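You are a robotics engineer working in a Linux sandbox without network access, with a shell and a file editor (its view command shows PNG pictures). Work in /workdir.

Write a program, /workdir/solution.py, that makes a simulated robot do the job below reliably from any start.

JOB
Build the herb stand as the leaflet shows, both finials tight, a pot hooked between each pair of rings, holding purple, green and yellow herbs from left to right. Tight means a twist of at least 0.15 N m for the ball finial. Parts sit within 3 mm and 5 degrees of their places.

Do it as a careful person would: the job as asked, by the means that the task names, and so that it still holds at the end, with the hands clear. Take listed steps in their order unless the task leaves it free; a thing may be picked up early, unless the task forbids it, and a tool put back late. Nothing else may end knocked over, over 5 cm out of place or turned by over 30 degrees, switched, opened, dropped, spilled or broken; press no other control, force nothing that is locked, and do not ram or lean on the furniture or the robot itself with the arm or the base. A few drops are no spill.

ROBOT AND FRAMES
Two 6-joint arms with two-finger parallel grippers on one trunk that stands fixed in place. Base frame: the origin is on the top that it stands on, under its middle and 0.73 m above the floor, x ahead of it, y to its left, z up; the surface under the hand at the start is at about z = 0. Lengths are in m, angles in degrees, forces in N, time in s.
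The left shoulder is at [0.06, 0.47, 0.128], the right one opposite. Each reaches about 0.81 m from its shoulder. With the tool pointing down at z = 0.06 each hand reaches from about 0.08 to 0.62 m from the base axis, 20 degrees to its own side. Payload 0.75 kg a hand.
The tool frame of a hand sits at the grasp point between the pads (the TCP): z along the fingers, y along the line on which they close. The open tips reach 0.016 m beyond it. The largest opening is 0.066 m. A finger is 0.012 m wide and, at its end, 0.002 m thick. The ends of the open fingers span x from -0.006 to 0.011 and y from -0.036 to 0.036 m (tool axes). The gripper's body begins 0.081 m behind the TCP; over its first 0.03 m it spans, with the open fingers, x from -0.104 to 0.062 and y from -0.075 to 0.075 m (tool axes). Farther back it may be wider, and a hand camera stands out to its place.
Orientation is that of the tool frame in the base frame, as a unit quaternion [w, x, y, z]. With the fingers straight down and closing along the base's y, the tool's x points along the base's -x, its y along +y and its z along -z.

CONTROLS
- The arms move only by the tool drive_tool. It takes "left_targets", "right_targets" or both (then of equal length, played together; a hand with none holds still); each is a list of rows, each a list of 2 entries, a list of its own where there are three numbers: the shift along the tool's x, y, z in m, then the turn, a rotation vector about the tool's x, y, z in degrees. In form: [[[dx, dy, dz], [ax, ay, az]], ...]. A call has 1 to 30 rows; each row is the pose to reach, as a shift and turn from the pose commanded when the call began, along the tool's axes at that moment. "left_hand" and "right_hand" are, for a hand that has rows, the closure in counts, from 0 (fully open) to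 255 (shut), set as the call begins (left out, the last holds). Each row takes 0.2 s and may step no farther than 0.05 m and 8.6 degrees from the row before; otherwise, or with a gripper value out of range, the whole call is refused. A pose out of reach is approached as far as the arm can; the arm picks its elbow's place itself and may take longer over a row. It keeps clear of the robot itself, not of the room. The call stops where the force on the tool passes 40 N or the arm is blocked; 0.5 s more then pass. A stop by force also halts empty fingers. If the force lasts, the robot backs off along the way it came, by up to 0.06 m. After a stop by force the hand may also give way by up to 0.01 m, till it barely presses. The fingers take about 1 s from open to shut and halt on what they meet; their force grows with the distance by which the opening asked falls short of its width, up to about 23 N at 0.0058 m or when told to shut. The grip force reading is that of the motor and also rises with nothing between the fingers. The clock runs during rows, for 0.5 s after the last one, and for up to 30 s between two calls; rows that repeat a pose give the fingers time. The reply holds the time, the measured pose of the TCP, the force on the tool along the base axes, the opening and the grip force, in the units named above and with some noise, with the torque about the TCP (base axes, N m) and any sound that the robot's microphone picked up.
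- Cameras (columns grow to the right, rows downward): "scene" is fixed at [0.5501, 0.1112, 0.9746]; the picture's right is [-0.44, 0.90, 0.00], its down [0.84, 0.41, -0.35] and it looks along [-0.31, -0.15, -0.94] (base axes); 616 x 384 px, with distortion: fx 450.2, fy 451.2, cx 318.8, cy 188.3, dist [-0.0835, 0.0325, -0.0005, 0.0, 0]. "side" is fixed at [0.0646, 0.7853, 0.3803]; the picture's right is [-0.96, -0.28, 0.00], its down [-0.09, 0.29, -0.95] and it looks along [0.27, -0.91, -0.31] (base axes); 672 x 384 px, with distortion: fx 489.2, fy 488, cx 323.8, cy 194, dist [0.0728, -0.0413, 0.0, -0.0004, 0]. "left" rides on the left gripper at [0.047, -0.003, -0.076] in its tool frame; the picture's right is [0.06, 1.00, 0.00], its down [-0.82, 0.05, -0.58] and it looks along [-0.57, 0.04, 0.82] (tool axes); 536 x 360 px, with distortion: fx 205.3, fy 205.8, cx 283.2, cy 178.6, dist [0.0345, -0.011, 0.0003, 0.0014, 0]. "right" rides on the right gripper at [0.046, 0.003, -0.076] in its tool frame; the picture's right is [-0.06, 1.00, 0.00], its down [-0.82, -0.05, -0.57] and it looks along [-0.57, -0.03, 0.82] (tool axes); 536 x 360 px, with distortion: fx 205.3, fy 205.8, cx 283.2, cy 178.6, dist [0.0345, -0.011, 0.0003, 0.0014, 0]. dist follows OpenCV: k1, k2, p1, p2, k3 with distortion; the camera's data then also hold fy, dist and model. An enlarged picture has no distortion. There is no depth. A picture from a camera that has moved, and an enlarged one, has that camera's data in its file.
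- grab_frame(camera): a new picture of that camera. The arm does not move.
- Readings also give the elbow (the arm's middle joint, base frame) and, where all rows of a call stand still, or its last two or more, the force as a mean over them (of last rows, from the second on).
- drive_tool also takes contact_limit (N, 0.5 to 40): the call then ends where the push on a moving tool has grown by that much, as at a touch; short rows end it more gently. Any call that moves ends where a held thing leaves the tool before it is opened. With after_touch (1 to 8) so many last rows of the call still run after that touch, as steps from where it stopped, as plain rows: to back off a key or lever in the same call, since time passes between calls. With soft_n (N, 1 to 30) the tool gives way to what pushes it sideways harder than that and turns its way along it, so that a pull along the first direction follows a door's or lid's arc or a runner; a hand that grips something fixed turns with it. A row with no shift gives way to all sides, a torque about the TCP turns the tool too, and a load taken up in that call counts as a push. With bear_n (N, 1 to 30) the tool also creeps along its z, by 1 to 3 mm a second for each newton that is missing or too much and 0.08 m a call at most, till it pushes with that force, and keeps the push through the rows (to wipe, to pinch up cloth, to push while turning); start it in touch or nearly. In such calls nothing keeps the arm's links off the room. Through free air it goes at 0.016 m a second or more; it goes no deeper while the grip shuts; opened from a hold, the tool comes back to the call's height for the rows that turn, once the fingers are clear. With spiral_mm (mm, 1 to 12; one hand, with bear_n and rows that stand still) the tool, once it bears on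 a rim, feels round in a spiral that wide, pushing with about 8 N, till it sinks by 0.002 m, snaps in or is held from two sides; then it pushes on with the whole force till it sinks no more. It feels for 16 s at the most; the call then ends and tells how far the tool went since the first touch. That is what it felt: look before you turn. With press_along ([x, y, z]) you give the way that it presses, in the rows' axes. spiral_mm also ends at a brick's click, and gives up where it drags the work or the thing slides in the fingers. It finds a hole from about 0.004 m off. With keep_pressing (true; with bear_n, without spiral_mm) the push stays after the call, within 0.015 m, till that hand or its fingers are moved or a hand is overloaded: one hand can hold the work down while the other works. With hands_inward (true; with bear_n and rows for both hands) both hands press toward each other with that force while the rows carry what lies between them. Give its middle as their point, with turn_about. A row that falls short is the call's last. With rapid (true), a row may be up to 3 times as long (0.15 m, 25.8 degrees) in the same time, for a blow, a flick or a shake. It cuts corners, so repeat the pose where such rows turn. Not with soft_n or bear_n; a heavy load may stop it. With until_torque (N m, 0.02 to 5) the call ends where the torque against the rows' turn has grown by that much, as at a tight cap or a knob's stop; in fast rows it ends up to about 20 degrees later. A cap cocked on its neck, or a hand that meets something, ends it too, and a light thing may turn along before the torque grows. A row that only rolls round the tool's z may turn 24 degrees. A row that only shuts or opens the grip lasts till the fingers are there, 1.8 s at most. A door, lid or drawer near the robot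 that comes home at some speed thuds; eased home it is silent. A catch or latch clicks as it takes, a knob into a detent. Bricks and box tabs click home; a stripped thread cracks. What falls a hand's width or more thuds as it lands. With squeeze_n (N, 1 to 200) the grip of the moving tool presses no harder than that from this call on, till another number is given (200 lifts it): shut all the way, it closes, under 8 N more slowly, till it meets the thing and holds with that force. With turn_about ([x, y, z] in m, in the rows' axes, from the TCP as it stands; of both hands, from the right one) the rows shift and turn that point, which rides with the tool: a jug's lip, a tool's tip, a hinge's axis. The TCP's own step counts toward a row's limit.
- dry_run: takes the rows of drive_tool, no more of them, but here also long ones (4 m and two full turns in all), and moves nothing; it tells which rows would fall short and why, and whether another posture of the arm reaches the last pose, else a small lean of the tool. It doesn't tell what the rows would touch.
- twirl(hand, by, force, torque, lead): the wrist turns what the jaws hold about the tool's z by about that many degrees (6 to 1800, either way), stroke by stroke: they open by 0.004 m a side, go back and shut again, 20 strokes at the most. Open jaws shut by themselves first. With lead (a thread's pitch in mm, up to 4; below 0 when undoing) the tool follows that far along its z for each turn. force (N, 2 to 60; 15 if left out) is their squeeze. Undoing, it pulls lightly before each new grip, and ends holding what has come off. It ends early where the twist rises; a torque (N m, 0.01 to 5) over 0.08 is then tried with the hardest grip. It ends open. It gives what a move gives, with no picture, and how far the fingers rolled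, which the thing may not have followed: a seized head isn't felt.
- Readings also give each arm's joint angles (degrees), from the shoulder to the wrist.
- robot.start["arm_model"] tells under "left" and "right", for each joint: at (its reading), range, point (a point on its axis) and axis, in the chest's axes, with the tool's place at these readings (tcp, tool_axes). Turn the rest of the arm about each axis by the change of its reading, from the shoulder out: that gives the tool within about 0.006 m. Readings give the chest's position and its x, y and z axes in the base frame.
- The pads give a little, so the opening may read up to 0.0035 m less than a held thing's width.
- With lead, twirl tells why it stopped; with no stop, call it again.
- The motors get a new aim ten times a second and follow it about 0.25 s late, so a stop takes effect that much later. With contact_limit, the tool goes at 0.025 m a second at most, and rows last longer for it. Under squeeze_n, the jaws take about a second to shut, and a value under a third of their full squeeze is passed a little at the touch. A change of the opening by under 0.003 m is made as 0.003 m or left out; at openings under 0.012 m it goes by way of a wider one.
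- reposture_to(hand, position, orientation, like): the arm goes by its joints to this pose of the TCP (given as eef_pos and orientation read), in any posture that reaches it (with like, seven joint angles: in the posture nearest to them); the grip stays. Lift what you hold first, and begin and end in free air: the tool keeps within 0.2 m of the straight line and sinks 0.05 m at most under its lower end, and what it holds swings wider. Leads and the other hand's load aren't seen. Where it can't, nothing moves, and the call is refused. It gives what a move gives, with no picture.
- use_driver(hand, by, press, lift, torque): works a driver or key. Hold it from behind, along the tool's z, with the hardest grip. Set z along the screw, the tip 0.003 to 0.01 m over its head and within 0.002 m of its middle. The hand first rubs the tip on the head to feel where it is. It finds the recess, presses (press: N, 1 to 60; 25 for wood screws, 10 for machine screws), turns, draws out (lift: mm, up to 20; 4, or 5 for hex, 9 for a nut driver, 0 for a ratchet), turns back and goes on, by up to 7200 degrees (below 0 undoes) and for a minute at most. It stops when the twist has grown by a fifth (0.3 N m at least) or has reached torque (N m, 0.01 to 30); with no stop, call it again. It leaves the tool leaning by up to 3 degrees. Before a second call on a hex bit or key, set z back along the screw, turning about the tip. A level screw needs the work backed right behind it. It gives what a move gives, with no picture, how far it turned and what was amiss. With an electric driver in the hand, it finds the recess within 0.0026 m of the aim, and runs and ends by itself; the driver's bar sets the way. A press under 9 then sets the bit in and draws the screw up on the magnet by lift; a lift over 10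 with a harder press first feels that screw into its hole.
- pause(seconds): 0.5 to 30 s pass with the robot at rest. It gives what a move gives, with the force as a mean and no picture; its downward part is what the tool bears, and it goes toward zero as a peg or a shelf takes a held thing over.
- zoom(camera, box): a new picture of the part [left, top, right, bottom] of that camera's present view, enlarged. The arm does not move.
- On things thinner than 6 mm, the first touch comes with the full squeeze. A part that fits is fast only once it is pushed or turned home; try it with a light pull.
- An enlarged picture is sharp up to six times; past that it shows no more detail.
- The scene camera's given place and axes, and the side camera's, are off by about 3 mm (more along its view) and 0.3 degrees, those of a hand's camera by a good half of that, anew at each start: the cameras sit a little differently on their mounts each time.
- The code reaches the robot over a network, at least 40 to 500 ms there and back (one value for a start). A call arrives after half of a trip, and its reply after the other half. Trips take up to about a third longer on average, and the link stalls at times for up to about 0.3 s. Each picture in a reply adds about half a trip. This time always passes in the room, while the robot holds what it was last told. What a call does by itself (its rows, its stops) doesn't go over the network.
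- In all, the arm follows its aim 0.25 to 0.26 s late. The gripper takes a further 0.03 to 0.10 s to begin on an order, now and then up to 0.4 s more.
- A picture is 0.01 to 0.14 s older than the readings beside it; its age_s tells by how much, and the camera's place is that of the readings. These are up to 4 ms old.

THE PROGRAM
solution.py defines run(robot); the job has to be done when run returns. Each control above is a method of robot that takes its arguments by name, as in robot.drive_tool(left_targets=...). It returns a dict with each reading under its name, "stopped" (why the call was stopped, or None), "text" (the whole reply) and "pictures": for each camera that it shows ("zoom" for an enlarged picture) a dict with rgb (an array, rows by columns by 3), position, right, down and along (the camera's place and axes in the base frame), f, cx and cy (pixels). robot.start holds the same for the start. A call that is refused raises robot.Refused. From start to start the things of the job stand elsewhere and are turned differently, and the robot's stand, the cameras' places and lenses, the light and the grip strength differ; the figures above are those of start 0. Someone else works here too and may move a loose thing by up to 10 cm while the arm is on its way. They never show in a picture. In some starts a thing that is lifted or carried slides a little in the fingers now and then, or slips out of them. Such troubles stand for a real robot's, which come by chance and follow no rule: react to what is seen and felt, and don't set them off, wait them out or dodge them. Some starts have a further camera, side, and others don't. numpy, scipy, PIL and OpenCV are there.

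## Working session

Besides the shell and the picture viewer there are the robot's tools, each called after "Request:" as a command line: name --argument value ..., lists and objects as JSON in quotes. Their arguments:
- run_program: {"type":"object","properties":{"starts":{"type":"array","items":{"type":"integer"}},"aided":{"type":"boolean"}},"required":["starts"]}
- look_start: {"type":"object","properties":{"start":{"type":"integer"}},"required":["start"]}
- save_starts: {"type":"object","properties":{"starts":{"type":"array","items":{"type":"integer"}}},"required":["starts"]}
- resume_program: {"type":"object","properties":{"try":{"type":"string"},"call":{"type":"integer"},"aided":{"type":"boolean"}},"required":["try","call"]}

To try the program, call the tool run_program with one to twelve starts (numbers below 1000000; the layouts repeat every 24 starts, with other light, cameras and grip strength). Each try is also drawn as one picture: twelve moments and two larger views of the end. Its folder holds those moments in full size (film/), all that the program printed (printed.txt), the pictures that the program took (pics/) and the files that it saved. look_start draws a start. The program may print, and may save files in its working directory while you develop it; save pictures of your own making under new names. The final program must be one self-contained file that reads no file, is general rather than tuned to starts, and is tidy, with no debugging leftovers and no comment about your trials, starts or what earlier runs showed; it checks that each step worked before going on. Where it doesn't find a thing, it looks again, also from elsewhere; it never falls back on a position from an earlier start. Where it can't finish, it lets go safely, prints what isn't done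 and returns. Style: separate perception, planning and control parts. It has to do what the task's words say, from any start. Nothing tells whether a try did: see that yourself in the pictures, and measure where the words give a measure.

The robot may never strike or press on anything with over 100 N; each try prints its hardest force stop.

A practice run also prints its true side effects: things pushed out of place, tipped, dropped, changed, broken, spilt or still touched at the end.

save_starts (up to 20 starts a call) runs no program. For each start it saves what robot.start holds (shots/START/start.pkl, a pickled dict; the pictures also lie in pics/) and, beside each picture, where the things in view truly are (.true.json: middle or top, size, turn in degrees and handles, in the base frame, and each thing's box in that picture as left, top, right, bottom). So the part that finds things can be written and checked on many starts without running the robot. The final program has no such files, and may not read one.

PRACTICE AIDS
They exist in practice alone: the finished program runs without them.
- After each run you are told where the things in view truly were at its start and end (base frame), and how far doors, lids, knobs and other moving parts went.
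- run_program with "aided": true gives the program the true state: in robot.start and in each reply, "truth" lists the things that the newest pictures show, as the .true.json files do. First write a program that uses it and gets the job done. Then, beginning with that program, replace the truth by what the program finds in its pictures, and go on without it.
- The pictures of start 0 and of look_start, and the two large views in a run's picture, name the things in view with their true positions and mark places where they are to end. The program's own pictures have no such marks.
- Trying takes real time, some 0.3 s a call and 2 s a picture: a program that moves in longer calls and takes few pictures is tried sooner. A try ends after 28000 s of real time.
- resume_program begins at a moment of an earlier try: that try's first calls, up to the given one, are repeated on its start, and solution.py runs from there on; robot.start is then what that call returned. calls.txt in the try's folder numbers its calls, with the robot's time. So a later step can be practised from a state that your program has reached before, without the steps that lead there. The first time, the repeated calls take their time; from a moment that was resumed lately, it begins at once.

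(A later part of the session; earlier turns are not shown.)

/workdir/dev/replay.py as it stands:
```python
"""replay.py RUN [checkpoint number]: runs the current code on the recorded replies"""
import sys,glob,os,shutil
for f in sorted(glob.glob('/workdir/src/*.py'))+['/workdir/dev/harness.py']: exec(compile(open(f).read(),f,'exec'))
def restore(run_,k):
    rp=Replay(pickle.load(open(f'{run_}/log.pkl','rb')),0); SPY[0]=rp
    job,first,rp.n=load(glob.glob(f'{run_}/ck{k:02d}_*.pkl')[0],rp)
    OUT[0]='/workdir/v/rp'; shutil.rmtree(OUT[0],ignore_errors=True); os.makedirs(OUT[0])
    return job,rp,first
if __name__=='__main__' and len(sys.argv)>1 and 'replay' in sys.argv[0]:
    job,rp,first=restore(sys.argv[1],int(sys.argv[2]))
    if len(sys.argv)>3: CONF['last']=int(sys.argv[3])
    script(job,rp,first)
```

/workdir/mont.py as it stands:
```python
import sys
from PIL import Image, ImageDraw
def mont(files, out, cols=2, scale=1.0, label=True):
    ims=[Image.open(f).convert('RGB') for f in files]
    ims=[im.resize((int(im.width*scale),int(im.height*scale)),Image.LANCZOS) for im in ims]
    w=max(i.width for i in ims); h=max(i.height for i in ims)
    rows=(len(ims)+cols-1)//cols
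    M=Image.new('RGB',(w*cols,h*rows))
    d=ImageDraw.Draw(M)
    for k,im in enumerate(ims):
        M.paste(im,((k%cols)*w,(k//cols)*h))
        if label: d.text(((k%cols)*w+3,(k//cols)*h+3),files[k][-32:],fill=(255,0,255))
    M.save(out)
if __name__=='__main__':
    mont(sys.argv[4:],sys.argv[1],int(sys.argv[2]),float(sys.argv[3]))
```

```bash
cd /workdir && cat src/j_job.py
```

```text
# ======================================================================================
# The job: taking parts up and setting them down
# ======================================================================================

class Handler:
    def __init__(self, world, eyes, planner):
        self.world, self.eyes, self.planner = world, eyes, planner

    def reach(self, arm, part, grasp, start):
        """Brings the open hand round a part. Gives False if the part was found a little elsewhere, so that the plan has to be made anew."""
        kind, hold = part.kind, (arm.name, grasp)
        part.local = part.local @ self.planner.spin_for(part, start, hold)
        planned, back = part.world, pose(-Z * standoff(kind, grasp))
        arm.travel(planned @ grasp.tool @ back, grasp.opening)
        part.doubt_on_floor(2.5, 1 if kind in RAILS else 4, 2)
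        if part not in self.eyes.look([arm.name], [part], [(arm.name, part.corners())]):
            raise Lost(part, "is not where it was")
        if kind.likenesses and self.eyes.agreement < 0.85:
            self.eyes.reconsider(arm.name, part)
        moved, turned = apart(planned, part.world)
        if moved > 0.008 or turned > 10 or not self.planner.rate(part, Place(part.world, start.way, start.spare - 0.5), [hold]):
            return False
        arm.slide(part.world @ grasp.tool @ back)
        try:
            arm.slide(part.world @ grasp.tool @ pose(-Z * 0.005))
            part.doubt_on_floor(1, 0.3 if kind in RAILS else 2, 1.5)
            self.eyes.look([arm.name], [part])
            arm.settle(part.world @ grasp.tool, [grasp.point], 0.8 * MM, 1.5 * MM)
        except NoWay:
            if max(arm.miss(part.world @ grasp.tool, [grasp.point])) > 0.005:
                raise
        return True

    def seize(self, arm, part, grasp):
        """Shuts the hand on a part; if it isn't between the fingers, opens and draws back. Tells whether it was."""
        arm.grip(0.0, squeeze_n=FULL_SQUEEZE)
        if grasp.catches(arm.limb.gap):
            return True
        self.draw_back(arm, part, grasp)
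        return False

    def carry(self, arm, part, grasp):
        """Lets a part ride on the hand that has shut on it; the pads have squared it and put it in their middle."""
        part.ride_on(arm.limb.hand)
        part.grasp, part.spotter, arm.limb.held = grasp, None, part
        off = twist_to(pose(grasp.point), part.local @ grasp.tool @ pose(grasp.point)) * [1, 0, 1, 0, 1, 0]
        part.local = nudge(pose(grasp.point), off) @ pose(-grasp.point) @ inverse(grasp.tool)

    def pick(self, arm, part, grasp, start):
        """Takes a part up; gives False if the plan has to be made anew."""
        if not self.reach(arm, part, grasp, start):
            return False
        if not self.seize(arm, part, grasp):
            raise Lost(part, "was not caught")
        self.carry(arm, part, grasp)
        level = part.middle[2]
        arm.slide(shifted(arm.pose, start.way[0]), 0.01)
        self.check_hold(arm)
        if part.middle[2] - level < start.way[0][2] - 0.022:
            arm.sink(max(part.middle[2] - level, 0.001))
            self.draw_back(arm, part, grasp)
            raise Trouble(f"the {part.name} slid in the {arm.name} hand and was put back")
        return True

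    def check_hold(self, arm, scale=1.0, also=(), close_ups=(), watchers=()):
        """Looks how the held part lies in the fingers."""
        part = arm.limb.held
        for _ in range(2):
            part.doubt_in_hand(scale)
            part.unseen = part not in self.eyes.look([arm.name, *watchers], [part, *also], close_ups)
            if not part.unseen:
                return
        raise Unseen(f"the {part.name} is not to be seen in the {arm.name} hand")

    def open_hand(self, arm, grasp):
        part, arm.limb.held = arm.limb.held, None
        if part is not None:
            part.ride_on(None)
            part.grasp = None
        arm.grip(grasp.opening)

    def draw_back(self, arm, part, grasp):
        """Lets go and takes the fingers clear of the part."""
        self.open_hand(arm, grasp)
        arm.slide(arm.pose @ pose(-Z * standoff(part.kind, grasp)))

    def turned_to_suit(self, arm, place):
        """The pose at a place for the part that a hand holds."""
        part = arm.limb.held
        spin = self.planner.spin_for(part, place, (arm.name, part.grasp))
        if spin is None:
            raise NoWay(f"the {arm.name} arm can't bring the {part.name} there as it is held")
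        return place.at @ spin

    def put_down(self, arm, place):
        part, at = arm.limb.held, self.turned_to_suit(arm, place)
        arm.travel(shifted(at, Z * 0.014) @ inverse(part.local))
        with contextlib.suppress(Unseen):
            self.check_hold(arm)
        arm.settle(shifted(at, Z * 0.005) @ inverse(part.local), [part.grasp.point], 2 * MM, 2 * MM)
        arm.sink(part.world[2, 3] - at[2, 3] + 0.001)
        self.draw_back(arm, part, part.grasp)
        part.put(at)
        part.doubt_on_floor(2, 4, 2)
        if part not in self.eyes.look([arm.name], [part]):
            raise Lost(part, "did not stay where it was put")

    def hand_over(self, giver, taker, place, grasp):
        """Passes a part from one hand to the other in the air."""
        part = giver.limb.held
        giver.travel(self.turned_to_suit(giver, place) @ inverse(part.local))
        self.check_hold(giver)
        spin = self.planner.spin_for(part, Place(part.world, spare=0, slope=90), (taker.name, grasp))
        if spin is None:
            raise NoWay(f"the {taker.name} arm can't take the {part.name} over")
        part.local = part.local @ spin
        taker.travel(part.world @ grasp.tool @ pose(-Z * 0.11), grasp.opening)
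        for back in (standoff(part.kind, grasp), 0.005):
            taker.slide(part.world @ grasp.tool @ pose(-Z * back))
            self.check_hold(giver, watchers=[taker.name])
        taker.settle(part.world @ grasp.tool, [grasp.point], 0.8 * MM, 1.5 * MM)
        if not self.seize(taker, part, grasp):
            taker.slide(taker.pose @ pose(-Z * 0.07))
            raise Trouble(f"the {taker.name} hand did not catch the {part.name}")
        back = standoff(part.kind, part.grasp)
        self.open_hand(giver, part.grasp)
        self.carry(taker, part, grasp)
        giver.slide(giver.pose @ pose(-Z * back))
        self.check_hold(taker)

    def set_aside(self, arm):
        """Puts a held part down wherever it can be done."""
        for place in self.planner.resting_places(arm.limb.held):
            with contextlib.suppress(NoWay):
                self.put_down(arm, place)
            if arm.limb.held is None:
                return
        raise NoWay(f"there is no place to set the {arm.limb.held.name} down")


# ======================================================================================
# The job: fitting parts
# ======================================================================================

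class Fitter:
    """Brings a held part into its seat by eye, while the free hand watches from the side."""

    HOVER = 0.004
    SWING, THREAD_PITCH, RUNNING_SQUEEZE = 165.0, 0.00125, 10
    BINDING_TWIST, AIMED_TWIST, LEAST_TWIST = 0.08, 0.3, 0.2

    def __init__(self, eyes, scout, handler):
        self.eyes, self.scout, self.handler = eyes, scout, handler
        self.watchers = []

    def fit(self, arm, seat):
        part, grasp, other = arm.limb.held, arm.limb.held.grasp, OTHER[arm.name]
        seat.spin = inverse(seat.where()) @ self.handler.turned_to_suit(arm, seat.place())
        self.watchers = []
        try:
            arm.travel(seat.above(seat.top) @ inverse(part.local))
            self.watchers = [other] if self.scout.watch(other, self.spots(part, other), [part, *seat.mates]) else []
            self.insert(arm, part, grasp, seat)
        except Lost as loss:
            if not seat.near(part):
                raise
            print(f"{seat.name}: {loss}")
        self.handler.draw_back(arm, part, grasp)
        self.inspect(arm, part, seat)
        self.scout.park(other)

    def insert(self, arm, part, grasp, seat):
        """Brings a part from over its seat all the way home; if it won't go, lifts it out again."""
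        try:
            for gate, tolerance in seat.gates:
                self.enter(arm, part, seat, gate, tolerance)
            if part.kind is FINIALS:
                self.screw_on(arm, part, grasp, seat)
            else:
                self.lower_home(arm, part, seat)
        except Trouble as trouble:
            if arm.limb.held is not None and not isinstance(trouble, Lost):
                arm.slide(shifted(arm.pose, Z * (seat.top - seat.height(part).min() + 0.03 * part.unseen)), 0.008)
            raise

    def screw_on_anew(self, arm, part, grasp, seat):
        """Goes on with a finial that stands on its stud."""
        if self.handler.reach(arm, part, grasp, seat.place()):
            with contextlib.suppress(Lost):
                self.screw_on(arm, part, grasp, seat)
            self.handler.draw_back(arm, part, grasp)
            self.inspect(arm, part, seat)

    def spots(self, part, hand):
        """Points round those of a part's key points that lie on a hand's side."""
        keys = apply(part.world, part.kind.keys)
        side = SIDE[hand] * keys[:, 1]
        return np.concatenate([key + box(0, 0, 0.02, 0.02, -0.025, 0.025) for key in keys[side > side.max() - 0.1]])

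    def look_at_seat(self, arm, seat, scale):
        """Looks closely at a held part and at what it is to meet."""
        part = arm.limb.held
        close_ups = [(hand, self.spots(part, hand)) for hand in self.watchers]
        for hand in HANDS if part.kind in RAILS else [arm.name]:
            spot = self.spots(part, hand)
            cameras = [arm.name, "scene"] if part.kind in RAILS else [arm.name]
            close_ups += [(camera, spot) for camera in cameras if self.eyes.faces(camera, spot.mean(0))]
        for mate in seat.mates:
            mate.doubt(mate.world, 0.2, 0.15)
        self.handler.check_hold(arm, scale, seat.mates, close_ups, self.watchers)

    def align(self, arm, part, seat, height, tolerance, aside):
        """Brings a held part to just over an opening, or a little aside of that."""
        for round_ in range(4):
            self.look_at_seat(arm, seat, 1.0 if round_ == 0 else 0.3)
            goal, keys = shifted(seat.above(height), aside) @ inverse(part.local), apply(part.local, part.kind.keys)
            across, up = arm.miss(goal, keys)
            if apart(arm.pose, goal)[1] > 20:
                raise Trouble(f"the {part.name} lies otherwise in the {arm.name} hand than planned")
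            if round_ and across < 1.5 * tolerance and up < 0.003:
                return
            far = across > 0.004 or up > 0.005
            if far:
                arm.slide(goal, 0.006)
            arm.settle(goal, keys, tolerance)
            if tolerance > 1 * MM and across < 0.008:
                return

    def pass_gate(self, arm, part, seat, gate):
        """Lowers a held part through an opening; tells whether it went."""
        for step in (seat.height(part).max() - gate + 0.004, 0.003, 0.003):
            arm.sink(step)
            if seat.height(part).max() < gate - seat.entry:
                break
        self.look_at_seat(arm, seat, 0.5)
        if part.kind is PLATES and seat.height(part).min() < gate - 0.7 * seat.entry < seat.height(part).max():
            self.ease_in(arm, part, seat)
        return seat.height(part).max() < gate - 0.7 * seat.entry

    def ease_in(self, arm, part, seat):
        """Moves a plate that has caught on one end of its slot toward the other end."""
        low, high = apply(part.world, part.kind.keys)[np.argsort(seat.height(part))]
        arm.slide(shifted(arm.meant, 0.002 * unit((low - high) * [1, 1, 0])), 0.001, False)
        arm.sink(0.002)
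        self.look_at_seat(arm, seat, 0.5)

    def enter(self, arm, part, seat, gate, tolerance):
        for aside in (0 * X, 0 * X, Y, -Y, X, -X):
            self.align(arm, part, seat, gate + self.HOVER, tolerance, aside * 1.5 * tolerance)
            if self.pass_gate(arm, part, seat, gate):
                return
            arm.slide(shifted(arm.pose, Z * (gate + 2 * self.HOVER - seat.height(part).min())), 0.008)
        raise Trouble(f"the {part.name} would not go in")

    def lower_home(self, arm, part, seat):
        """Lowers a held part the rest of the way, till its seat bears it."""
        if seat.height(part).mean() > 0.008:
            arm.slide(seat.above(0.005) @ inverse(part.local), 0.005, False)
        for _ in range(3):
            before = seat.height(part).mean()
            arm.sink(np.clip(before + 0.001, 0.002, 0.006))
            if seat.height(part).mean() < 0.0005 or before - seat.height(part).mean() < 0.0008:
                break

    def screw_on(self, arm, part, grasp, seat):
        """Runs a finial down its stud, stroke by stroke, and tightens it. One that binds too early is turned back for a new start."""
        self.handler.open_hand(arm, grasp)
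        self.scout.park(OTHER[arm.name])
        self.watchers, jams, bound, sunk = [], 0, False, 0.0
        for stroke in range(20):
            arm.roll((self.SWING if jams > 1 else -self.SWING) - arm.rolled)
            self.centre_over(arm, part, grasp, sunk)
            part.tight = bound and not jams and self.tighten(arm, grasp)
            if part.tight:
                return
            arm.grip(0.0, squeeze_n=self.RUNNING_SQUEEZE)
            if not grasp.catches(arm.limb.gap):
                raise Lost(part, "has come off its stud")
            if jams > 1:
                arm.roll(-self.SWING - arm.rolled)
            height, before = seat.height(part).max(), arm.rolled
            if stroke >= 3 and height > 0.006:
                arm.sink(0.0015)
            bound = arm.roll(self.SWING - before, until_torque=self.BINDING_TWIST)
            sunk = self.THREAD_PITCH * (arm.rolled - before) / 360
            arm.grip(grasp.opening)
            part.put(seat.above(max(height - sunk, 0)))
            jams = jams + 1 if bound and height > 0.004 else 0
        raise Trouble(f"the {part.name} would not tighten")

    def centre_over(self, arm, part, grasp, sunk):
        """Follows a finial down its stud with the open hand, and keeps the hand on its axis."""
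        arm.sink(max(sunk, 0.0001))
        part.doubt(part.world, (0.5, 0.5, 1.5), 0.5)
        if part not in self.eyes.look([arm.name], [part]):
            raise Lost(part, "is not to be seen on its stud")
        goal = pose(apply(part.world, grasp.tool[:3, 3]), pointing_down(heading(-arm.pose[:3, 0])))
        across, up = arm.miss(goal, [grasp.point])
        if across > 0.0012 or up > 0.003 or angle_between(arm.pose[:3, 2], -Z) > 2:
            arm.settle(goal, [grasp.point], 0.7 * MM, 1.5 * MM)

    def tighten(self, arm, grasp):
        """Turns a finial on in small steps till the wrist feels the twist; tells whether it did. Ends with the hand open."""
        arm.roll(5, 2)
        idle, most = arm.twist, 0.0
        arm.grip(0.0, squeeze_n=FULL_SQUEEZE)
        for _ in range(25):
            arm.roll(3, 1)
            most = max(most, arm.twist - idle)
            if most >= self.AIMED_TWIST:
                break
        arm.grip(grasp.opening)
        return most >= self.LEAST_TWIST

    def inspect(self, arm, part, seat):
        """Looks whether a part that was let go sits in its place; if so, it belongs to the stand from now on."""
        hands, sightings = [arm.name, *self.watchers], []
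        for height, scale in [(0, 1), (0, 3)] + [(gate - seat.entry, 3) for gate, _ in seat.gates]:
            part.put(seat.above(height))
            part.doubt(part.world, np.array([1, 1, 2]) * scale, 1.5 * scale)
            if part in self.eyes.look(hands, [part], [(hand, part.corners()) for hand in hands]):
                if seat.holds(part):
                    part.ride_on(self.eyes.world.foot)
                    seat.part = part
                    return
                sightings.append((self.eyes.agreement, part.world))
        if not sightings:
            raise Lost(part, "did not stay in its place")
        part.put(max(sightings, key=lambda sighting: sighting[0])[1])
        raise Trouble(f"the {part.name} does not sit right")


# ======================================================================================
# The job: the leaflet's steps
# ======================================================================================

STEPS = ("left post", "right post", "name plate", "square rail", "round rail", "left finial", "right finial",
         "left pot", "middle pot", "right pot", "purple herb", "green herb", "yellow herb")


class Job:
    ATTEMPTS = 18

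    def __init__(self, robot):
        self.world = world = World(robot.start)
        self.eyes, self.planner = Eyes(robot, world), Planner(world)
        self.arms = {hand: Arm(robot, world, self.planner, hand) for hand in HANDS}
        self.scout = Scout(world, self.eyes, self.arms)
        self.handler = Handler(world, self.eyes, self.planner)
        self.fitter = Fitter(self.eyes, self.scout, self.handler)
        self.seats = []

    def leaflet_steps(self):
        """Yields the seats in the leaflet's order; each is worked out from the parts that are in place by then."""
        foot, posts, pots = self.world.foot, [], []
        for s in BOTH:
            yield (seat := Seat("post", POSTS, foot, (SOCKET_X, s * SOCKET_Y, FOOT_TOP), [(SOCKET_TOP - FOOT_TOP, 0.35)]))
            posts.append(seat.part)
        yield Seat("name plate", PLATES, foot, (SLOT_X, 0, FOOT_TOP), [(SLOT_TOP - FOOT_TOP, 0.35)])
        yield RailSeat("square rail", SQUARE_RAILS, foot, (0, 0, FOOT_TOP + COLLAR_TOP + 8),
                       [(STUD_TOP - COLLAR_TOP, 1.2), (SHOULDER - COLLAR_TOP, 0.35)], posts)
        yield (rail := RailSeat("round rail", ROUND_RAILS, foot, (0, 0, FOOT_TOP + SHOULDER + 8), [(STUD_TOP - SHOULDER, 0.4)], posts))
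        for post in posts:
            yield StudSeat("finial", FINIALS, post, (0, 0, SHOULDER + EYE_HEIGHT - STUD_TOP), [(STUD_TOP - SHOULDER - EYE_HEIGHT, 0.4)], [post])
        for y in POT_PLACES:
            yield (seat := HookSeat("pot", POTS, rail.part, (-HOOK_X, y, 5.9 - HOOK_UNDERSIDE), [(17, 0.6)], [rail.part]))
            pots.append(seat.part)
        for pot, colour in zip(pots, COLOURS):
            yield Seat(f"{colour} herb", HERBS, pot, (0, 0, 2), [(POT_RIM - 2, 1.2)], [pot], colour)

    @contextlib.contextmanager
    def trying(self, part, hold, place):
        """Tells the planner if something goes wrong with a hold at a place."""
        ratings = self.planner.rate(part, place, [hold]).values()
        try:
            yield self.arms[hold[0]]
        except Trouble as trouble:
            self.planner.failures[hold[0]] += [(rating.tool, 6 if isinstance(trouble, NoWay) else 1.5) for rating in ratings]
            raise

    def advance(self, seat):
        """Brings a part to a seat, or one leg of the way."""
        self.scout.review(seat)
        for hand, arm in self.arms.items():
            if (part := arm.limb.held) is not None:
                goal = seat.place()
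                leg = seat.takes(part) and not part.unseen and self.planner.route(part, {(hand, part.grasp): Rating(0)}, goal)
                return self.follow(part, leg, seat, goal) if leg else self.handler.set_aside(arm)
        parts = sorted(filter(seat.takes, self.world.loose()), key=lambda part: apart(part.world, seat.where())[0])
        if not parts:
            raise Missing(f"no {seat.name} is to be found")
        if self.resume(parts[0], seat) or self.fetch(parts, seat, 1.0) or self.fetch(parts, seat, 0.5):
            return None
        for part in parts:
            self.scout.confirm(part)
        if not (self.fetch(parts, seat, 0.5) or self.make_room(parts[0]) or self.fetch(parts, seat, 0.0)):
            raise Trouble(f"no grasp brings a {seat.name} to its place")
        return None

    def resume(self, part, seat):
        """Goes on with a finial that is on its stud already; tells whether there is one."""
        on_stud = part.kind is FINIALS and seat.near(part) and part.upright
        holds = self.planner.rate(part, seat.place()) if on_stud else {}
        if holds:
            hold = min(holds, key=lambda hold: holds[hold].cost)
            with self.trying(part, hold, seat.place()) as arm:
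                self.fitter.screw_on_anew(arm, part, hold[1], seat)
        return bool(holds)

    def fetch(self, parts, seat, spare):
        """Takes up the first of some parts for which there is a way, and goes its first leg; tells whether there was one."""
        goal = seat.place(spare)
        for part in parts:
            way = goal.way if seat.near(part) else [Z * (0.045 if part.kind is POSTS else 0.03)]
            start = Place(part.world, way, spare)
            if leg := self.planner.route(part, self.planner.rate(part, start), goal):
                with self.trying(part, leg.hold, start) as arm:
                    picked = self.handler.pick(arm, part, leg.hold[1], start)
                if picked:
                    self.follow(part, leg, seat, goal)
                return True
        return False

    def follow(self, part, leg, seat, goal):
        """Brings a held part to the end of a leg."""
        with self.trying(part, leg.hold, leg.place) as arm:
            if leg.place is goal:
                self.fitter.fit(arm, seat)
            elif leg.taker:
                self.handler.hand_over(arm, self.arms[leg.taker[0]], leg.place, leg.taker[1])
            else:
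                self.handler.put_down(arm, leg.place)

    def make_room(self, part):
        """Sets aside a small part that stands close to one that can't be grasped; tells whether there was one."""
        distances = {other: np.linalg.norm(other.middle - part.middle) for other in self.world.loose() if other is not part}
        for other in sorted(distances, key=distances.get):
            start = Place(other.world, spare=0.5)
            holds = self.planner.rate(other, start) if other.kind in (POTS, HERBS, FINIALS) and distances[other] < 0.12 else {}
            if holds:
                hold = min(holds, key=lambda hold: holds[hold].cost)
                with self.trying(other, hold, start) as arm:
                    if self.handler.pick(arm, other, hold[1], start):
                        self.handler.set_aside(arm)
                return True
        return False

    def forget(self, part):
        """Gives up a part that is lost, so that it will be looked for."""
        for limb in self.world.limbs.values():
            if limb.held is part:
                limb.held = None
        self.world.parts.remove(part)
        self.eyes.disproved.append(part)
        part.ride_on(None)

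    def fill(self, seat):
        self.planner.failures.clear()
        patience = self.ATTEMPTS
        while seat.part is None:
            if patience <= 0:
                raise Trouble(f"the {seat.name} could not be fitted")
            patience -= 1
            try:
                self.advance(seat)
            except Trouble as trouble:
                print(f"{seat.name}: {trouble}")
                if isinstance(trouble, Lost):
                    self.forget(trouble.part)
                patience -= 3 * isinstance(trouble, Missing)

    def build(self):
        self.scout.survey()
        for seat in self.leaflet_steps():
            self.seats.append(seat)
            self.fill(seat)

    def stand_back(self):
        """Sets down whatever is held, and takes the hands clear of the stand."""
        for hand, _ in itertools.product(HANDS, range(3)):
            try:
                if self.arms[hand].limb.held is not None:
                    self.scout.park(OTHER[hand])
                    self.handler.set_aside(self.arms[hand])
            except Lost as loss:
                self.forget(loss.part)
            except Trouble as trouble:
                print(trouble)
        for _ in range(2):
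            with contextlib.suppress(Trouble):
                self.scout.park_both()

    def undone(self):
        return STEPS[sum(seat.part is not None for seat in self.seats):]


def run(robot):
    job = Job(robot)
    try:
        job.build()
    except Trouble as trouble:
        print(f"Stopped: {trouble}.")
    finally:
        job.stand_back()
        print(f"Not done: {', '.join(job.undone())}." if job.undone() else "The herb stand is built.")
```

```bash
cd /workdir && cat dev/t45.py; cat dev/t43.py; ls runs | tail -30
```

```text
"""t45.py RUN ck stopcall : replay up to a call, showing the last lines"""
exec(open('/workdir/dev/replay.py').read().replace("if __name__","if 0 and __name__"))
exec(open('/workdir/dev/script.py').read()); DROPS.clear()
class Stop(BaseException): pass
class Upto(dict):
    def __missing__(s,k): raise Stop
for a in sys.argv[1:]:
    run,ck,stop=a.split(':'); job,rp,first=restore('runs/'+run,int(ck)); rp.all=Upto({k:v for k,v in rp.all.items() if k<=int(stop)})
    so=sys.stdout; sys.stdout=io.StringIO(); t=time.time()
    try: script(job,rp,first)
    except Stop: pass
    except Exception as e: print('end',repr(e)[:80])
    txt=sys.stdout.getvalue(); sys.stdout=so
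    print('## '+a+' %.0f s'%(time.time()-t),*[l[:170] for l in txt.split('\n')[-int(os.environ.get('L',5)):] if l],sep='\n')
exec(open('/workdir/dev/replay.py').read().replace("if __name__","if 0 and __name__"))
from PIL import Image
def picview(run,name,cam):
    d=json.load(open(f'{run}/pics/{name}.json')); d['rgb']=np.array(Image.open(f'{run}/pics/{name}.png').convert('RGB')); return View(d,cam)
if 't43' in sys.argv[0]:
    run='runs/029_start48'; SPY[0]=Replay([],0); OUT[0]='/tmp'
    job,_,_=load(glob.glob(f'{run}/ck01_*')[0],None); w=job.world
    v=picview(run,'025_zoom',job.eyes.whole['scene'].camera); p=w.of_kind(SQUARE_RAILS)[0]; w.parts.remove(p)
    for lk in p.kind.likenesses:
      for along in (-.004,0,.004):
        g=w.lay(p.kind,p.local@lk@pose(Y*along),v.camera.world[:3,3])
        q=Part(p.kind,g); q.doubt_on_floor(4,3,rocking=2); f=Fit([v],w.bodies()+[q],[q],[q]).search(draws=600).refine((5,3,2))
        print(fmt(g),'->',fmt(q.local),f.matched[q],f.expected[q],round(f.merit(q)))
    im=overlay(f,0,2.0); cv2.imwrite('v/m.png',np.hstack([im[30:250,180:460],im[530:750,820:1100]])[...,::-1].repeat(2,0).repeat(2,1))
025_start4
025_start6
025_start8
025_start9
026_start11
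026_start4
027_start24
027_start25
027_start27
027_start28
027_start29
027_start30
027_start31
027_start32
027_start33
027_start34
027_start35
028_start25
029_start25
029_start27
029_start30
029_start32
029_start33
029_start48
029_start50
029_start52
029_start53
029_start55
029_start58
029_start59
```

```bash
cd /workdir && ls runs/029_start25/pics | head -80 | tr '\n' ' '; echo; cat dev/replay.py; cat dev/harness.py | head -150
```

```text
000_left.json 000_left.png 000_right.json 000_right.png 000_scene.json 000_scene.png 000_side.json 000_side.png 004_scene.json 004_scene.png 005_scene.json 005_scene.png 007_left.json 007_left.png 008_zoom.json 008_zoom.png 009_zoom.json 009_zoom.png 010_zoom.json 010_zoom.png 013_left.json 013_left.png 014_zoom.json 014_zoom.png 018_right.json 018_right.png 020_right.json 020_right.png 023_scene.json 023_scene.png 024_zoom.json 024_zoom.png 025_zoom.json 025_zoom.png 027_zoom.json 027_zoom.png 029_zoom.json 029_zoom.png 031_zoom.json 031_zoom.png 033_zoom.json 033_zoom.png 035_zoom.json 035_zoom.png 037_zoom.json 037_zoom.png 039_zoom.json 039_zoom.png 040_zoom.json 040_zoom.png 042_zoom.json 042_zoom.png 043_zoom.json 043_zoom.png 044_zoom.json 044_zoom.png 046_zoom.json 046_zoom.png 047_zoom.json 047_zoom.png 048_zoom.json 048_zoom.png 049_zoom.json 049_zoom.png 051_zoom.json 051_zoom.png 052_zoom.json 052_zoom.png 053_side.json 053_side.png 054_zoom.json 054_zoom.png 055_zoom.json 055_zoom.png 057_zoom.json 057_zoom.png 058_zoom.json 058_zoom.png 059_zoom.json 059_zoom.png 
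"""replay.py RUN [checkpoint number]: runs the current code on the recorded replies"""
import sys,glob,os,shutil
for f in sorted(glob.glob('/workdir/src/*.py'))+['/workdir/dev/harness.py']: exec(compile(open(f).read(),f,'exec'))
def restore(run_,k):
    rp=Replay(pickle.load(open(f'{run_}/log.pkl','rb')),0); SPY[0]=rp
    job,first,rp.n=load(glob.glob(f'{run_}/ck{k:02d}_*.pkl')[0],rp)
    OUT[0]='/workdir/v/rp'; shutil.rmtree(OUT[0],ignore_errors=True); os.makedirs(OUT[0])
    return job,rp,first
if __name__=='__main__' and len(sys.argv)>1 and 'replay' in sys.argv[0]:
    job,rp,first=restore(sys.argv[1],int(sys.argv[2]))
    if len(sys.argv)>3: CONF['last']=int(sys.argv[3])
    script(job,rp,first)

# ---------------- dev harness (never in the final file) ----------------
import pickle, sys, os, time, glob, traceback, json, io
np.set_printoptions(linewidth=200, suppress=True, precision=2)
CONF = json.load(open('/workdir/dev/conf.json'))
_SHARED = {}; T0 = time.time()
def _shared():
    if not _SHARED:
        for n, v in list(globals().items()):
            if isinstance(v, (Shape, Kind)): _SHARED[n] = v
            if isinstance(v, Kind):
                for i, g in enumerate(v.grasps): _SHARED[f'{n}.g{i}'] = g
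        for s in BOTH: _SHARED[f'FINGER{s}'] = FINGERS[s]
        for n, v in list(globals().items()):
            if isinstance(v, type) and v.__module__ == Node.__module__: _SHARED['class ' + n] = v
    return _SHARED
def dump(obj, path):
    ids = {id(v): k for k, v in _shared().items()}
    class P(pickle.Pickler):
        def persistent_id(self, o):
            if isinstance(o, Spy): return 'robot'
            return ids.get(id(o))
    with open(path, 'wb') as f: P(f, 2).dump(obj)
def load(path, robot=None):
    class U(pickle.Unpickler):
        def persistent_load(self, k): return robot if k == 'robot' else _shared()[k]
    return U(open(path, 'rb')).load()
Part.unseen = False; Scout.not_found = {}
class Spy:
    def __init__(s, robot):
        s.r, s.start, s.n, s.log, s.truth, s.t = robot, robot.start, 0, [], robot.start.get('truth'), robot.start.get('t', 0)
        s.Refused = robot.Refused; s.real = {}
    def __getattr__(s, name):
        def call(**kw):
            assert time.time() - T0 < CONF.get('cap', 1e9), 'time cap'
            t0 = time.time(); r = getattr(s.r, name)(**kw); s.n += 1; s.real[name] = s.real.get(name, 0) + time.time() - t0
            s.t = r.get('t', s.t); s.truth = r.get('truth') or s.truth
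            rec = dict(r)
            if r.get('pictures'):
                rec['pictures'] = {c: dict(p, rgb=cv2.imencode('.png', np.asarray(p['rgb']), [cv2.IMWRITE_PNG_COMPRESSION, 1])[1]) for c, p in r['pictures'].items()}
            s.log.append((s.n, name, kw, rec))
            if r.get('stopped') or name not in ('drive_tool', 'zoom', 'grab_frame') or 'sound' in r.get('text', ''):
                txt = ' | '.join(l for l in r.get('text', '').split('\n') if not l.startswith(('left_', 'right_', 'chest', 't:', 'left joints', 'right joints')))
                print(f'   [{s.n}] {name}: {txt[:420]}')
            return r
        return call
class Replay(Spy):
    def __init__(s, log, n):
        s.all = {e[0]: e for e in log}; s.n = n; s.Refused = KeyError; s.t = 0; s.truth = None; s.real = {}
    def __getattr__(s, name):
        def call(**kw):
            s.n += 1; _, was, _, r = s.all[s.n]
            assert was == name, f'replay diverged at {s.n}: {was} vs {name}'
            r = dict(r); s.truth = r.get('truth') or s.truth
            if r.get('pictures'): r['pictures'] = {c: dict(p, rgb=cv2.imdecode(p['rgb'], 1)) for c, p in r['pictures'].items()}
            return r
        return call
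def overlay(fit, k=0, scale=1.0):
    v = fit.views[k]; im = cv2.resize((255 * (v.rgb / 255) ** .7).astype(np.uint8), None, fx=scale, fy=scale, interpolation=cv2.INTER_CUBIC); n = 0
    for o in getattr(fit, 'outlines', []):
        m = len(o.points)
        if o.view is v:
            for p, l, t in zip(v.project(o._world()[0])[0], fit.left[n:n + m], fit.trust[n:n + m]):
                cv2.circle(im, tuple(np.round(((p + .5) * scale - .5) * 8).astype(int)), 8, (0, 255, 0) if (t > .25 and abs(l) < 1.2) else (255, 0, 0), -1, cv2.LINE_AA, 3)
        n += m
    return im
def fmt(t):
    return f'{np.round(t[:3, 3] * 1000, 1)} r{np.round(rotvec(t[:3, :3]) / DEG, 1)}'
OUT = ['.']; LASTFIT = [None]; SPY = [None]
_refine = Fit.refine
def _refine2(self, *a, **k):
    LASTFIT[0] = self; _refine(self, *a, **k); self.end = [n.local for n in self.free]; return self
Fit.refine = _refine2
def save_fit(fit, tag):
    os.makedirs(OUT[0] + '/ov', exist_ok=True)
    for k in range(len(fit.views)): cv2.imwrite(f'{OUT[0]}/ov/{SPY[0].n:03d}_{tag}{k}.jpg', overlay(fit, k)[..., ::-1], [cv2.IMWRITE_JPEG_QUALITY, 90])
FOOT_TRUE = [[]]
def err(w, p):
    T = SPY[0].truth or []; F = FOOT_TRUE[0] = [t for t in T if t['name'] == 'herb stand foot'] or FOOT_TRUE[0]; T = [t for t in T if p.kind.name.replace('herb', 'bunch') in t['name']]
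    if not T or not F: return ''
    at = apply(inverse(w.board.world), p.middle) + np.array(F[0]['centre']) * [1, 1, 0]; t = min(T, key=lambda t: np.linalg.norm(at - t['centre']))
    return ' E(%.1f %.1f %.1f t%.0f/%d)' % (*(at - t['centre']) * 1000, angle_between(p.world[:3, 2], Z), t['tilt'])
_look = Eyes.look
def _look2(self, hands, focus=(), close_up=(), **kw):
    h0 = {h: self.world.limbs[h].hand.world for h in hands}; p0 = {p: p.local for p in focus}; LASTFIT[0] = None
    seen = _look(self, hands, focus, close_up, **kw); fit = LASTFIT[0]
    s = f'   [{SPY[0].n}] look'
    for h in hands: s += f' {h[0]} d%.1f/%.2f' % (apart(h0[h], self.world.limbs[h].hand.world)[0] * 1000, apart(h0[h], self.world.limbs[h].hand.world)[1])
    if fit is not None:
        s += f' marks {fit.share([self.world.board, self.world.foot]):.2f}'
        for p in focus: s += f' | {p.name} ' + (f'{fit.share([p]):.2f}/{fit.expected.get(p)} d%.1f/%.1f' % (np.linalg.norm(apply(p0[p], p.shape.middle) - apply(p.local, p.shape.middle)) * 1000, apart(p0[p], p.local)[1]) if p in seen else 'UNSEEN') + (err(self.world, p) if p is focus[0] else '')
        save_fit(fit, 'look')
    print(s); return seen
Eyes.look = _look2
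_follow = Eyes.follow
def _follow2(self, views, part, *a, **k):
    ok = _follow(self, views, part, *a, **k); fit = LASTFIT[0]
    if not ok and getattr(fit, 'outlines', None):
        keep = part.local; part.local = fit.end[0]; save_fit(fit, 'miss'); part.local = keep
        print(f'   [{SPY[0].n}] missed {part.name}: {fit.share():.2f}/{fit.expected.get(part)}')
    return ok
Eyes.follow = _follow2
_recognise = recognise
def recognise(view, kind, guesses, world):
    part, share = _recognise(view, kind, guesses, world)
    print(f'   [{SPY[0].n}] recognise {kind.name} {share:.2f}', '' if part is None else f'{np.round(part.middle * 1000)} tilt {angle_between(part.world[:3, 2], Z):.0f} head {heading(part.world[:3, 0]):.0f}' + err(world, part))
    if part is not None:
        cov = part.cov; part.cov = spread(.001, .001); save_fit(Fit([view], world.bodies() + [part], [part], [part]).refine((2,)), 'rec'); part.cov = cov
    return part, share
_best = best_fit
def best_fit(view, kind, guesses, bodies):
    part, share = _best(view, kind, guesses, bodies)
    if len(guesses) == 72: print(f'   [{SPY[0].n}] tumbles {share:.2f}', part and f'{np.round(part.middle * 1000)} tilt {angle_between(part.world[:3, 2], Z):.0f}')
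    return part, share
def _wrap(cls, name, after=None, before=None):
    f = getattr(cls, name)
    def g(self, *a, **k):
        if before: before(self, *a, **k)
        r = f(self, *a, **k)
        if after: after(self, r, *a, **k)
        return r
    setattr(cls, name, g)
def _gi(part, grasp): return f'g{part.kind.grasps.index(grasp)}/tilt{angle_between(-(part.world @ grasp.tool)[:3, 2], Z):.0f}'
_wrap(Arm, 'settle', before=lambda s, goal, pts, *a, **k: setattr(s, '_m', (s.miss(goal, pts), SPY[0].n)),
      after=lambda s, r, goal, pts, *a, **k: print('   settle %.1f/%.1f -> %.2f/%.1f in %d' % (*np.array(s._m[0]) * 1000, *np.array(s.miss(goal, pts)) * 1000, SPY[0].n - s._m[1])))
_wrap(Arm, 'sink', before=lambda s, *a, **k: setattr(s, '_z', s.pose[2, 3]), after=lambda s, r, d, *a, **k: print('   sink %.1f went %.1f F' % (d * 1000, (s._z - s.pose[2, 3]) * 1000), s.reply[s.name + '_ft_force']))
_wrap(Arm, 'grip', after=lambda s, r, gap, **k: gap or print(f'   gripped {s.limb.gap * 1000:.1f}', s.reply[s.name + '_finger_force']))
_wrap(Fitter, 'pass_gate', after=lambda s, r, arm, part, seat, gate: print('   gate', r, (seat.height(part) - gate) * 1000))
_wrap(Fitter, 'centre_over', after=lambda s, r, arm, part, *a: print(f'   finial z {part.world[2, 3] * 1000 - 174:.1f}'))
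_wrap(Fitter, 'tighten', after=lambda s, r, arm, g: print('   TIGHT', r, [round(e[3][arm.name + '_torque'][2], 2) for e in getattr(SPY[0], 'log', [])[-9:] if e[1] == 'drive_tool']))
_wrap(Seat, 'holds', after=lambda s, r, part: print('   SEATED', r, twist_to(s.above(0), part.world) * [1e3, 1e3, 1e3, 57, 57, 57]))
_wrap(Planner, 'route', after=lambda s, r, part, here, goal: print(f'ROUTE {part.name} {"held" if part.grasp else "at"} {np.round(part.middle * 1000)} tilt {angle_between(part.world[:3, 2], Z):.0f} spare {goal.spare}:', r and (r.hold[0], part.kind.grasps.index(r.hold[1]), round(float(r.cost), 1), 'direct' if r.place is goal else f'{"OVER" if r.taker else "via"} {np.round(r.place.at[:3, 3] * 1000)} tilt {angle_between(r.place.at[:3, 2], Z):.0f}')))
_wrap(Eyes, 'find_in_hand', before=lambda s, v, p: setattr(s, '_l', p.local), after=lambda s, r, v, p: print(f'IN HAND {p.name} {r} d%.1f/%.1f' % (np.linalg.norm(apply(s._l, p.shape.middle) - apply(p.local, p.shape.middle)) * 1000, apart(s._l, p.local)[1]) + err(s.world, p)))
_wrap(Job, 'make_room', before=lambda s, part: print('MAKE ROOM for', part.name))
_wrap(Scout, 'confirm', before=lambda s, part: print('CONFIRM', part.name))
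_wrap(Scout, 'search', before=lambda s: SPY[0].n > 60 and print(f'SEARCH [{SPY[0].n}]', {k.name: c for k, c in s.missing().items()}))
_wrap(Scout, 'watch', after=lambda s, r, hand, pts, *a: print('   watcher', r, np.round((s.world.limbs[hand].camera.world[:3, 3] - pts.mean(0)) * 1000)))
_wrap(Eyes, 'presence', after=lambda s, r, cam, part: (r is None or r < 0.75) and print(f'   [{SPY[0].n}] presence {part.name} {r}'))
_wrap(Eyes, 'follow_foot', after=lambda s, r, cam: print(f'   [{SPY[0].n}] foot', fmt(s.world.foot.local), 'scene says', fmt(LASTFIT[0].end[0]), '%.2f' % LASTFIT[0].share([s.world.foot])))
import re as _re
_m = _re.search(r'start(\d+)', os.getcwd()); DROPS = [list(d) for d in CONF.get('drops', {}).get(_m.group(1) if _m else '', [])]; PLAYS = [0]
_wrap(Handler, 'carry', after=lambda *a: PLAYS.__setitem__(0, 0))
_play = Arm.play
def _play2(self, aims, **options):
    held = self.limb.held
    if held is not None and not options:
        for d in DROPS:
            if d[0] == held.kind.name and d[1] == PLAYS[0]:
                if len(d) > 3 and d[3]: d[3] -= 1; break
                DROPS.remove(d); _play(self, aims[:max(1, int(d[2] * len(aims)))])
```

```bash
cd /workdir && rm -f v/m.png && python3 mont.py v/m.png 2 1 runs/029_start25/pics/025_zoom.png runs/029_start50/pics/025_zoom.png runs/029_start48/pics/025_zoom.png runs/029_start27/pics/025_zoom.png; ls v/m.png; for r in 25 50 48 27; do grep -a "recognise sq" runs/029_start$r/printed.txt | head -3; done
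```

```text
v/m.png
```

View /workdir/v/m.png

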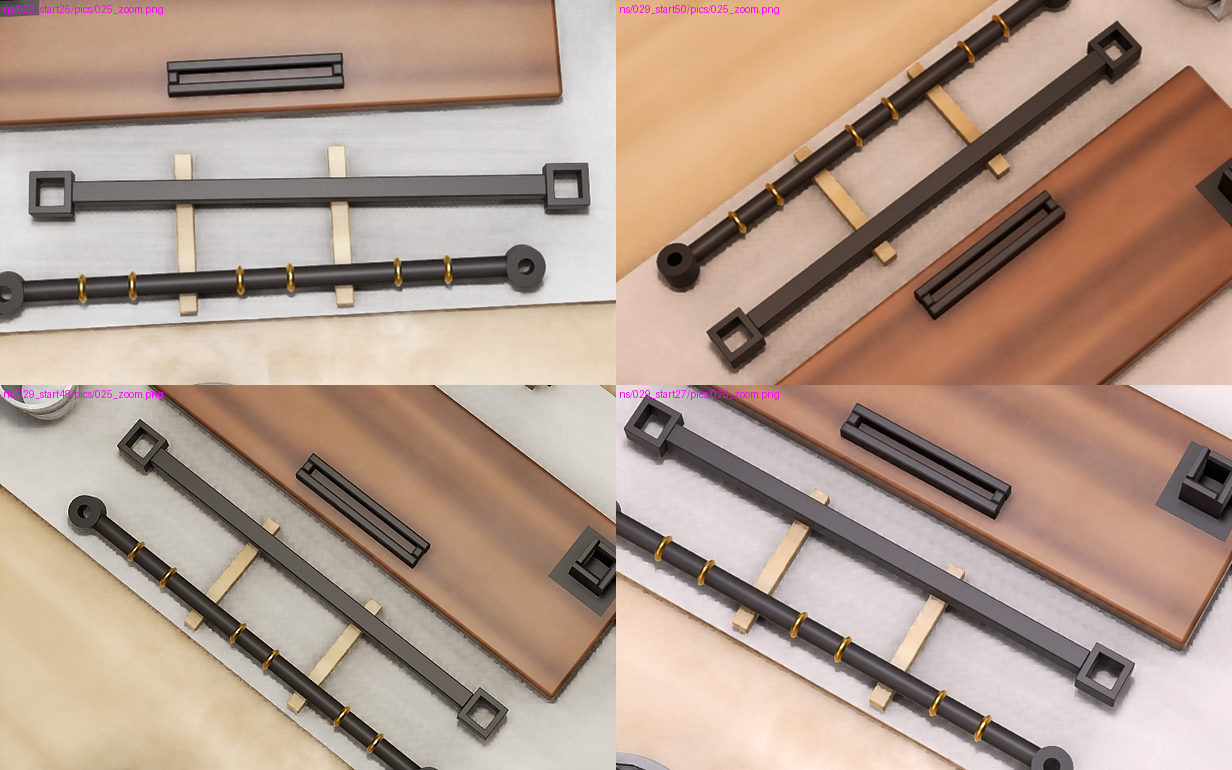

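```bash
cd /workdir && cat dev/brief.sh dev/show.sh; ls runs/029_start25 | head -30 | tr '\n' ' '; for r in runs/02[79]_start*; do echo -n "$r "; grep -ah "recognise sq" $r/*.txt | head -1; done
```

```text
#!/bin/bash
# brief.sh RUN... : only troubles
for r in "$@"; do echo "##### $r"; grep -av '^   \|^ROUTE.*direct\|^anchor\|^  File\|^    ' /workdir/runs/$r/dev.txt | sed 's/ at call / @/; s/=== step /#/' | awk '{ if ($0==p) c++; else { if (c) printf("(x%d) ", c+1); c=0; if ($0 ~ /^#/) printf("%s %s | ", $1, $(NF-2)); else printf("\n%s\n", substr($0,1,'${W:-150}')); p=$0 } } END {print ""}' | grep -av '^$'; grep -a 'drive_tool:' /workdir/runs/$r/dev.txt | cut -c1-130 | grep -av "torque" | head -${N:-6}; done
#!/bin/bash
# show.sh RUN [from-pattern] [to-pattern] : compact log
sed -n "/${2:-.}/,\$p" /workdir/runs/$1/dev.txt | sed "/${3:-@@@}/,\$d" | grep -av '^ *File\|^ *[~^]\|^left_\|^right_\|^chest\|^t:\|^left j\|^right j\|^$\|^fingers rolled\|^strokes\|^stopped' | sed 's/  */ /g; s/\[ /[/g; s/np.float64//g; s/ look / /; s/marks/m/; s/square /sq/g; s/round /r/g' | cut -c1-${W:-170}
calls.txt ck00_0.pkl ck01_40.pkl ck02_95.pkl ck03_169.pkl ck04_250.pkl ck05_362.pkl ck06_451.pkl ck07_558.pkl ck08_657.pkl ck09_706.pkl ck10_756.pkl ck11_803.pkl ck12_855.pkl ck13_899.pkl ck14_941.pkl dev.txt film film.png log.pkl ov pics printed.txt solution.py runs/027_start24    [21] recognise square rail 0.68 [213.  17.  26.] tilt 0 head -180
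runs/027_start25    [21] recognise square rail 0.66 [154. -62.  26.] tilt 1 head -2
runs/027_start27    [22] recognise square rail 0.78 [214. -26.  24.] tilt 1 head 0
runs/027_start28    [22] recognise square rail 0.98 [196.  19.  25.] tilt 1 head 0
runs/027_start29    [22] recognise square rail 0.99 [209.  16.  25.] tilt 1 head 0
runs/027_start30    [21] recognise square rail 0.98 [165. -40.  25.] tilt 0 head 0
runs/027_start31    [21] recognise square rail 0.77 [215.  10.  25.] tilt 1 head 180
runs/027_start32    [27] recognise square rail 0.99 [263.  -2.  25.] tilt 1 head 180
runs/027_start33    [21] recognise square rail 0.85 [172.  13.  26.] tilt 0 head -0
runs/027_start34    [20] recognise square rail 0.76 [211.   8.  26.] tilt 0 head -0
runs/027_start35    [20] recognise square rail 0.77 [169.  15.  24.] tilt 95 head -172
runs/029_start25    [21] recognise square rail 0.67 [146. -62.  24.] tilt 93 head 170
runs/029_start27    [22] recognise square rail 0.79 [214. -26.  24.] tilt 1 head 0
runs/029_start30    [21] recognise square rail 0.98 [164. -30.  25.] tilt 0 head -180
runs/029_start32    [23] recognise square rail 0.99 [267.  15.  25.] tilt 1 head -0
runs/029_start33    [21] recognise square rail 0.84 [166.  14.  26.] tilt 1 head 180
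runs/029_start48    [21] recognise square rail 0.81 [210.  20.  24.] tilt 93 head -176
runs/029_start50    [23] recognise square rail 0.78 [262. -35.  24.] tilt 93 head -12
runs/029_start52    [21] recognise square rail 1.00 [216.   9.  25.] tilt 0 head -180
runs/029_start53    [22] recognise square rail 0.99 [225.  21.  25.] tilt 0 head 180
runs/029_start55    [20] recognise square rail 0.71 [215.  15.  25.] tilt 0 head -180
runs/029_start58    [22] recognise square rail 0.82 [212.  17.  25.] tilt 0 head 0
runs/029_start59    [20] recognise square rail 0.73 [161.  19.  26.] tilt 0 head 180
```

```bash
cd /workdir && rm -f v/m.png && python3 mont.py v/m.png 2 1.2 runs/027_start25/ov/021_rec0.jpg runs/029_start55/ov/020_rec0.jpg runs/027_start24/ov/021_rec0.jpg runs/029_start59/ov/020_rec0.jpg; ls v/m.png
```

```text
v/m.png
```

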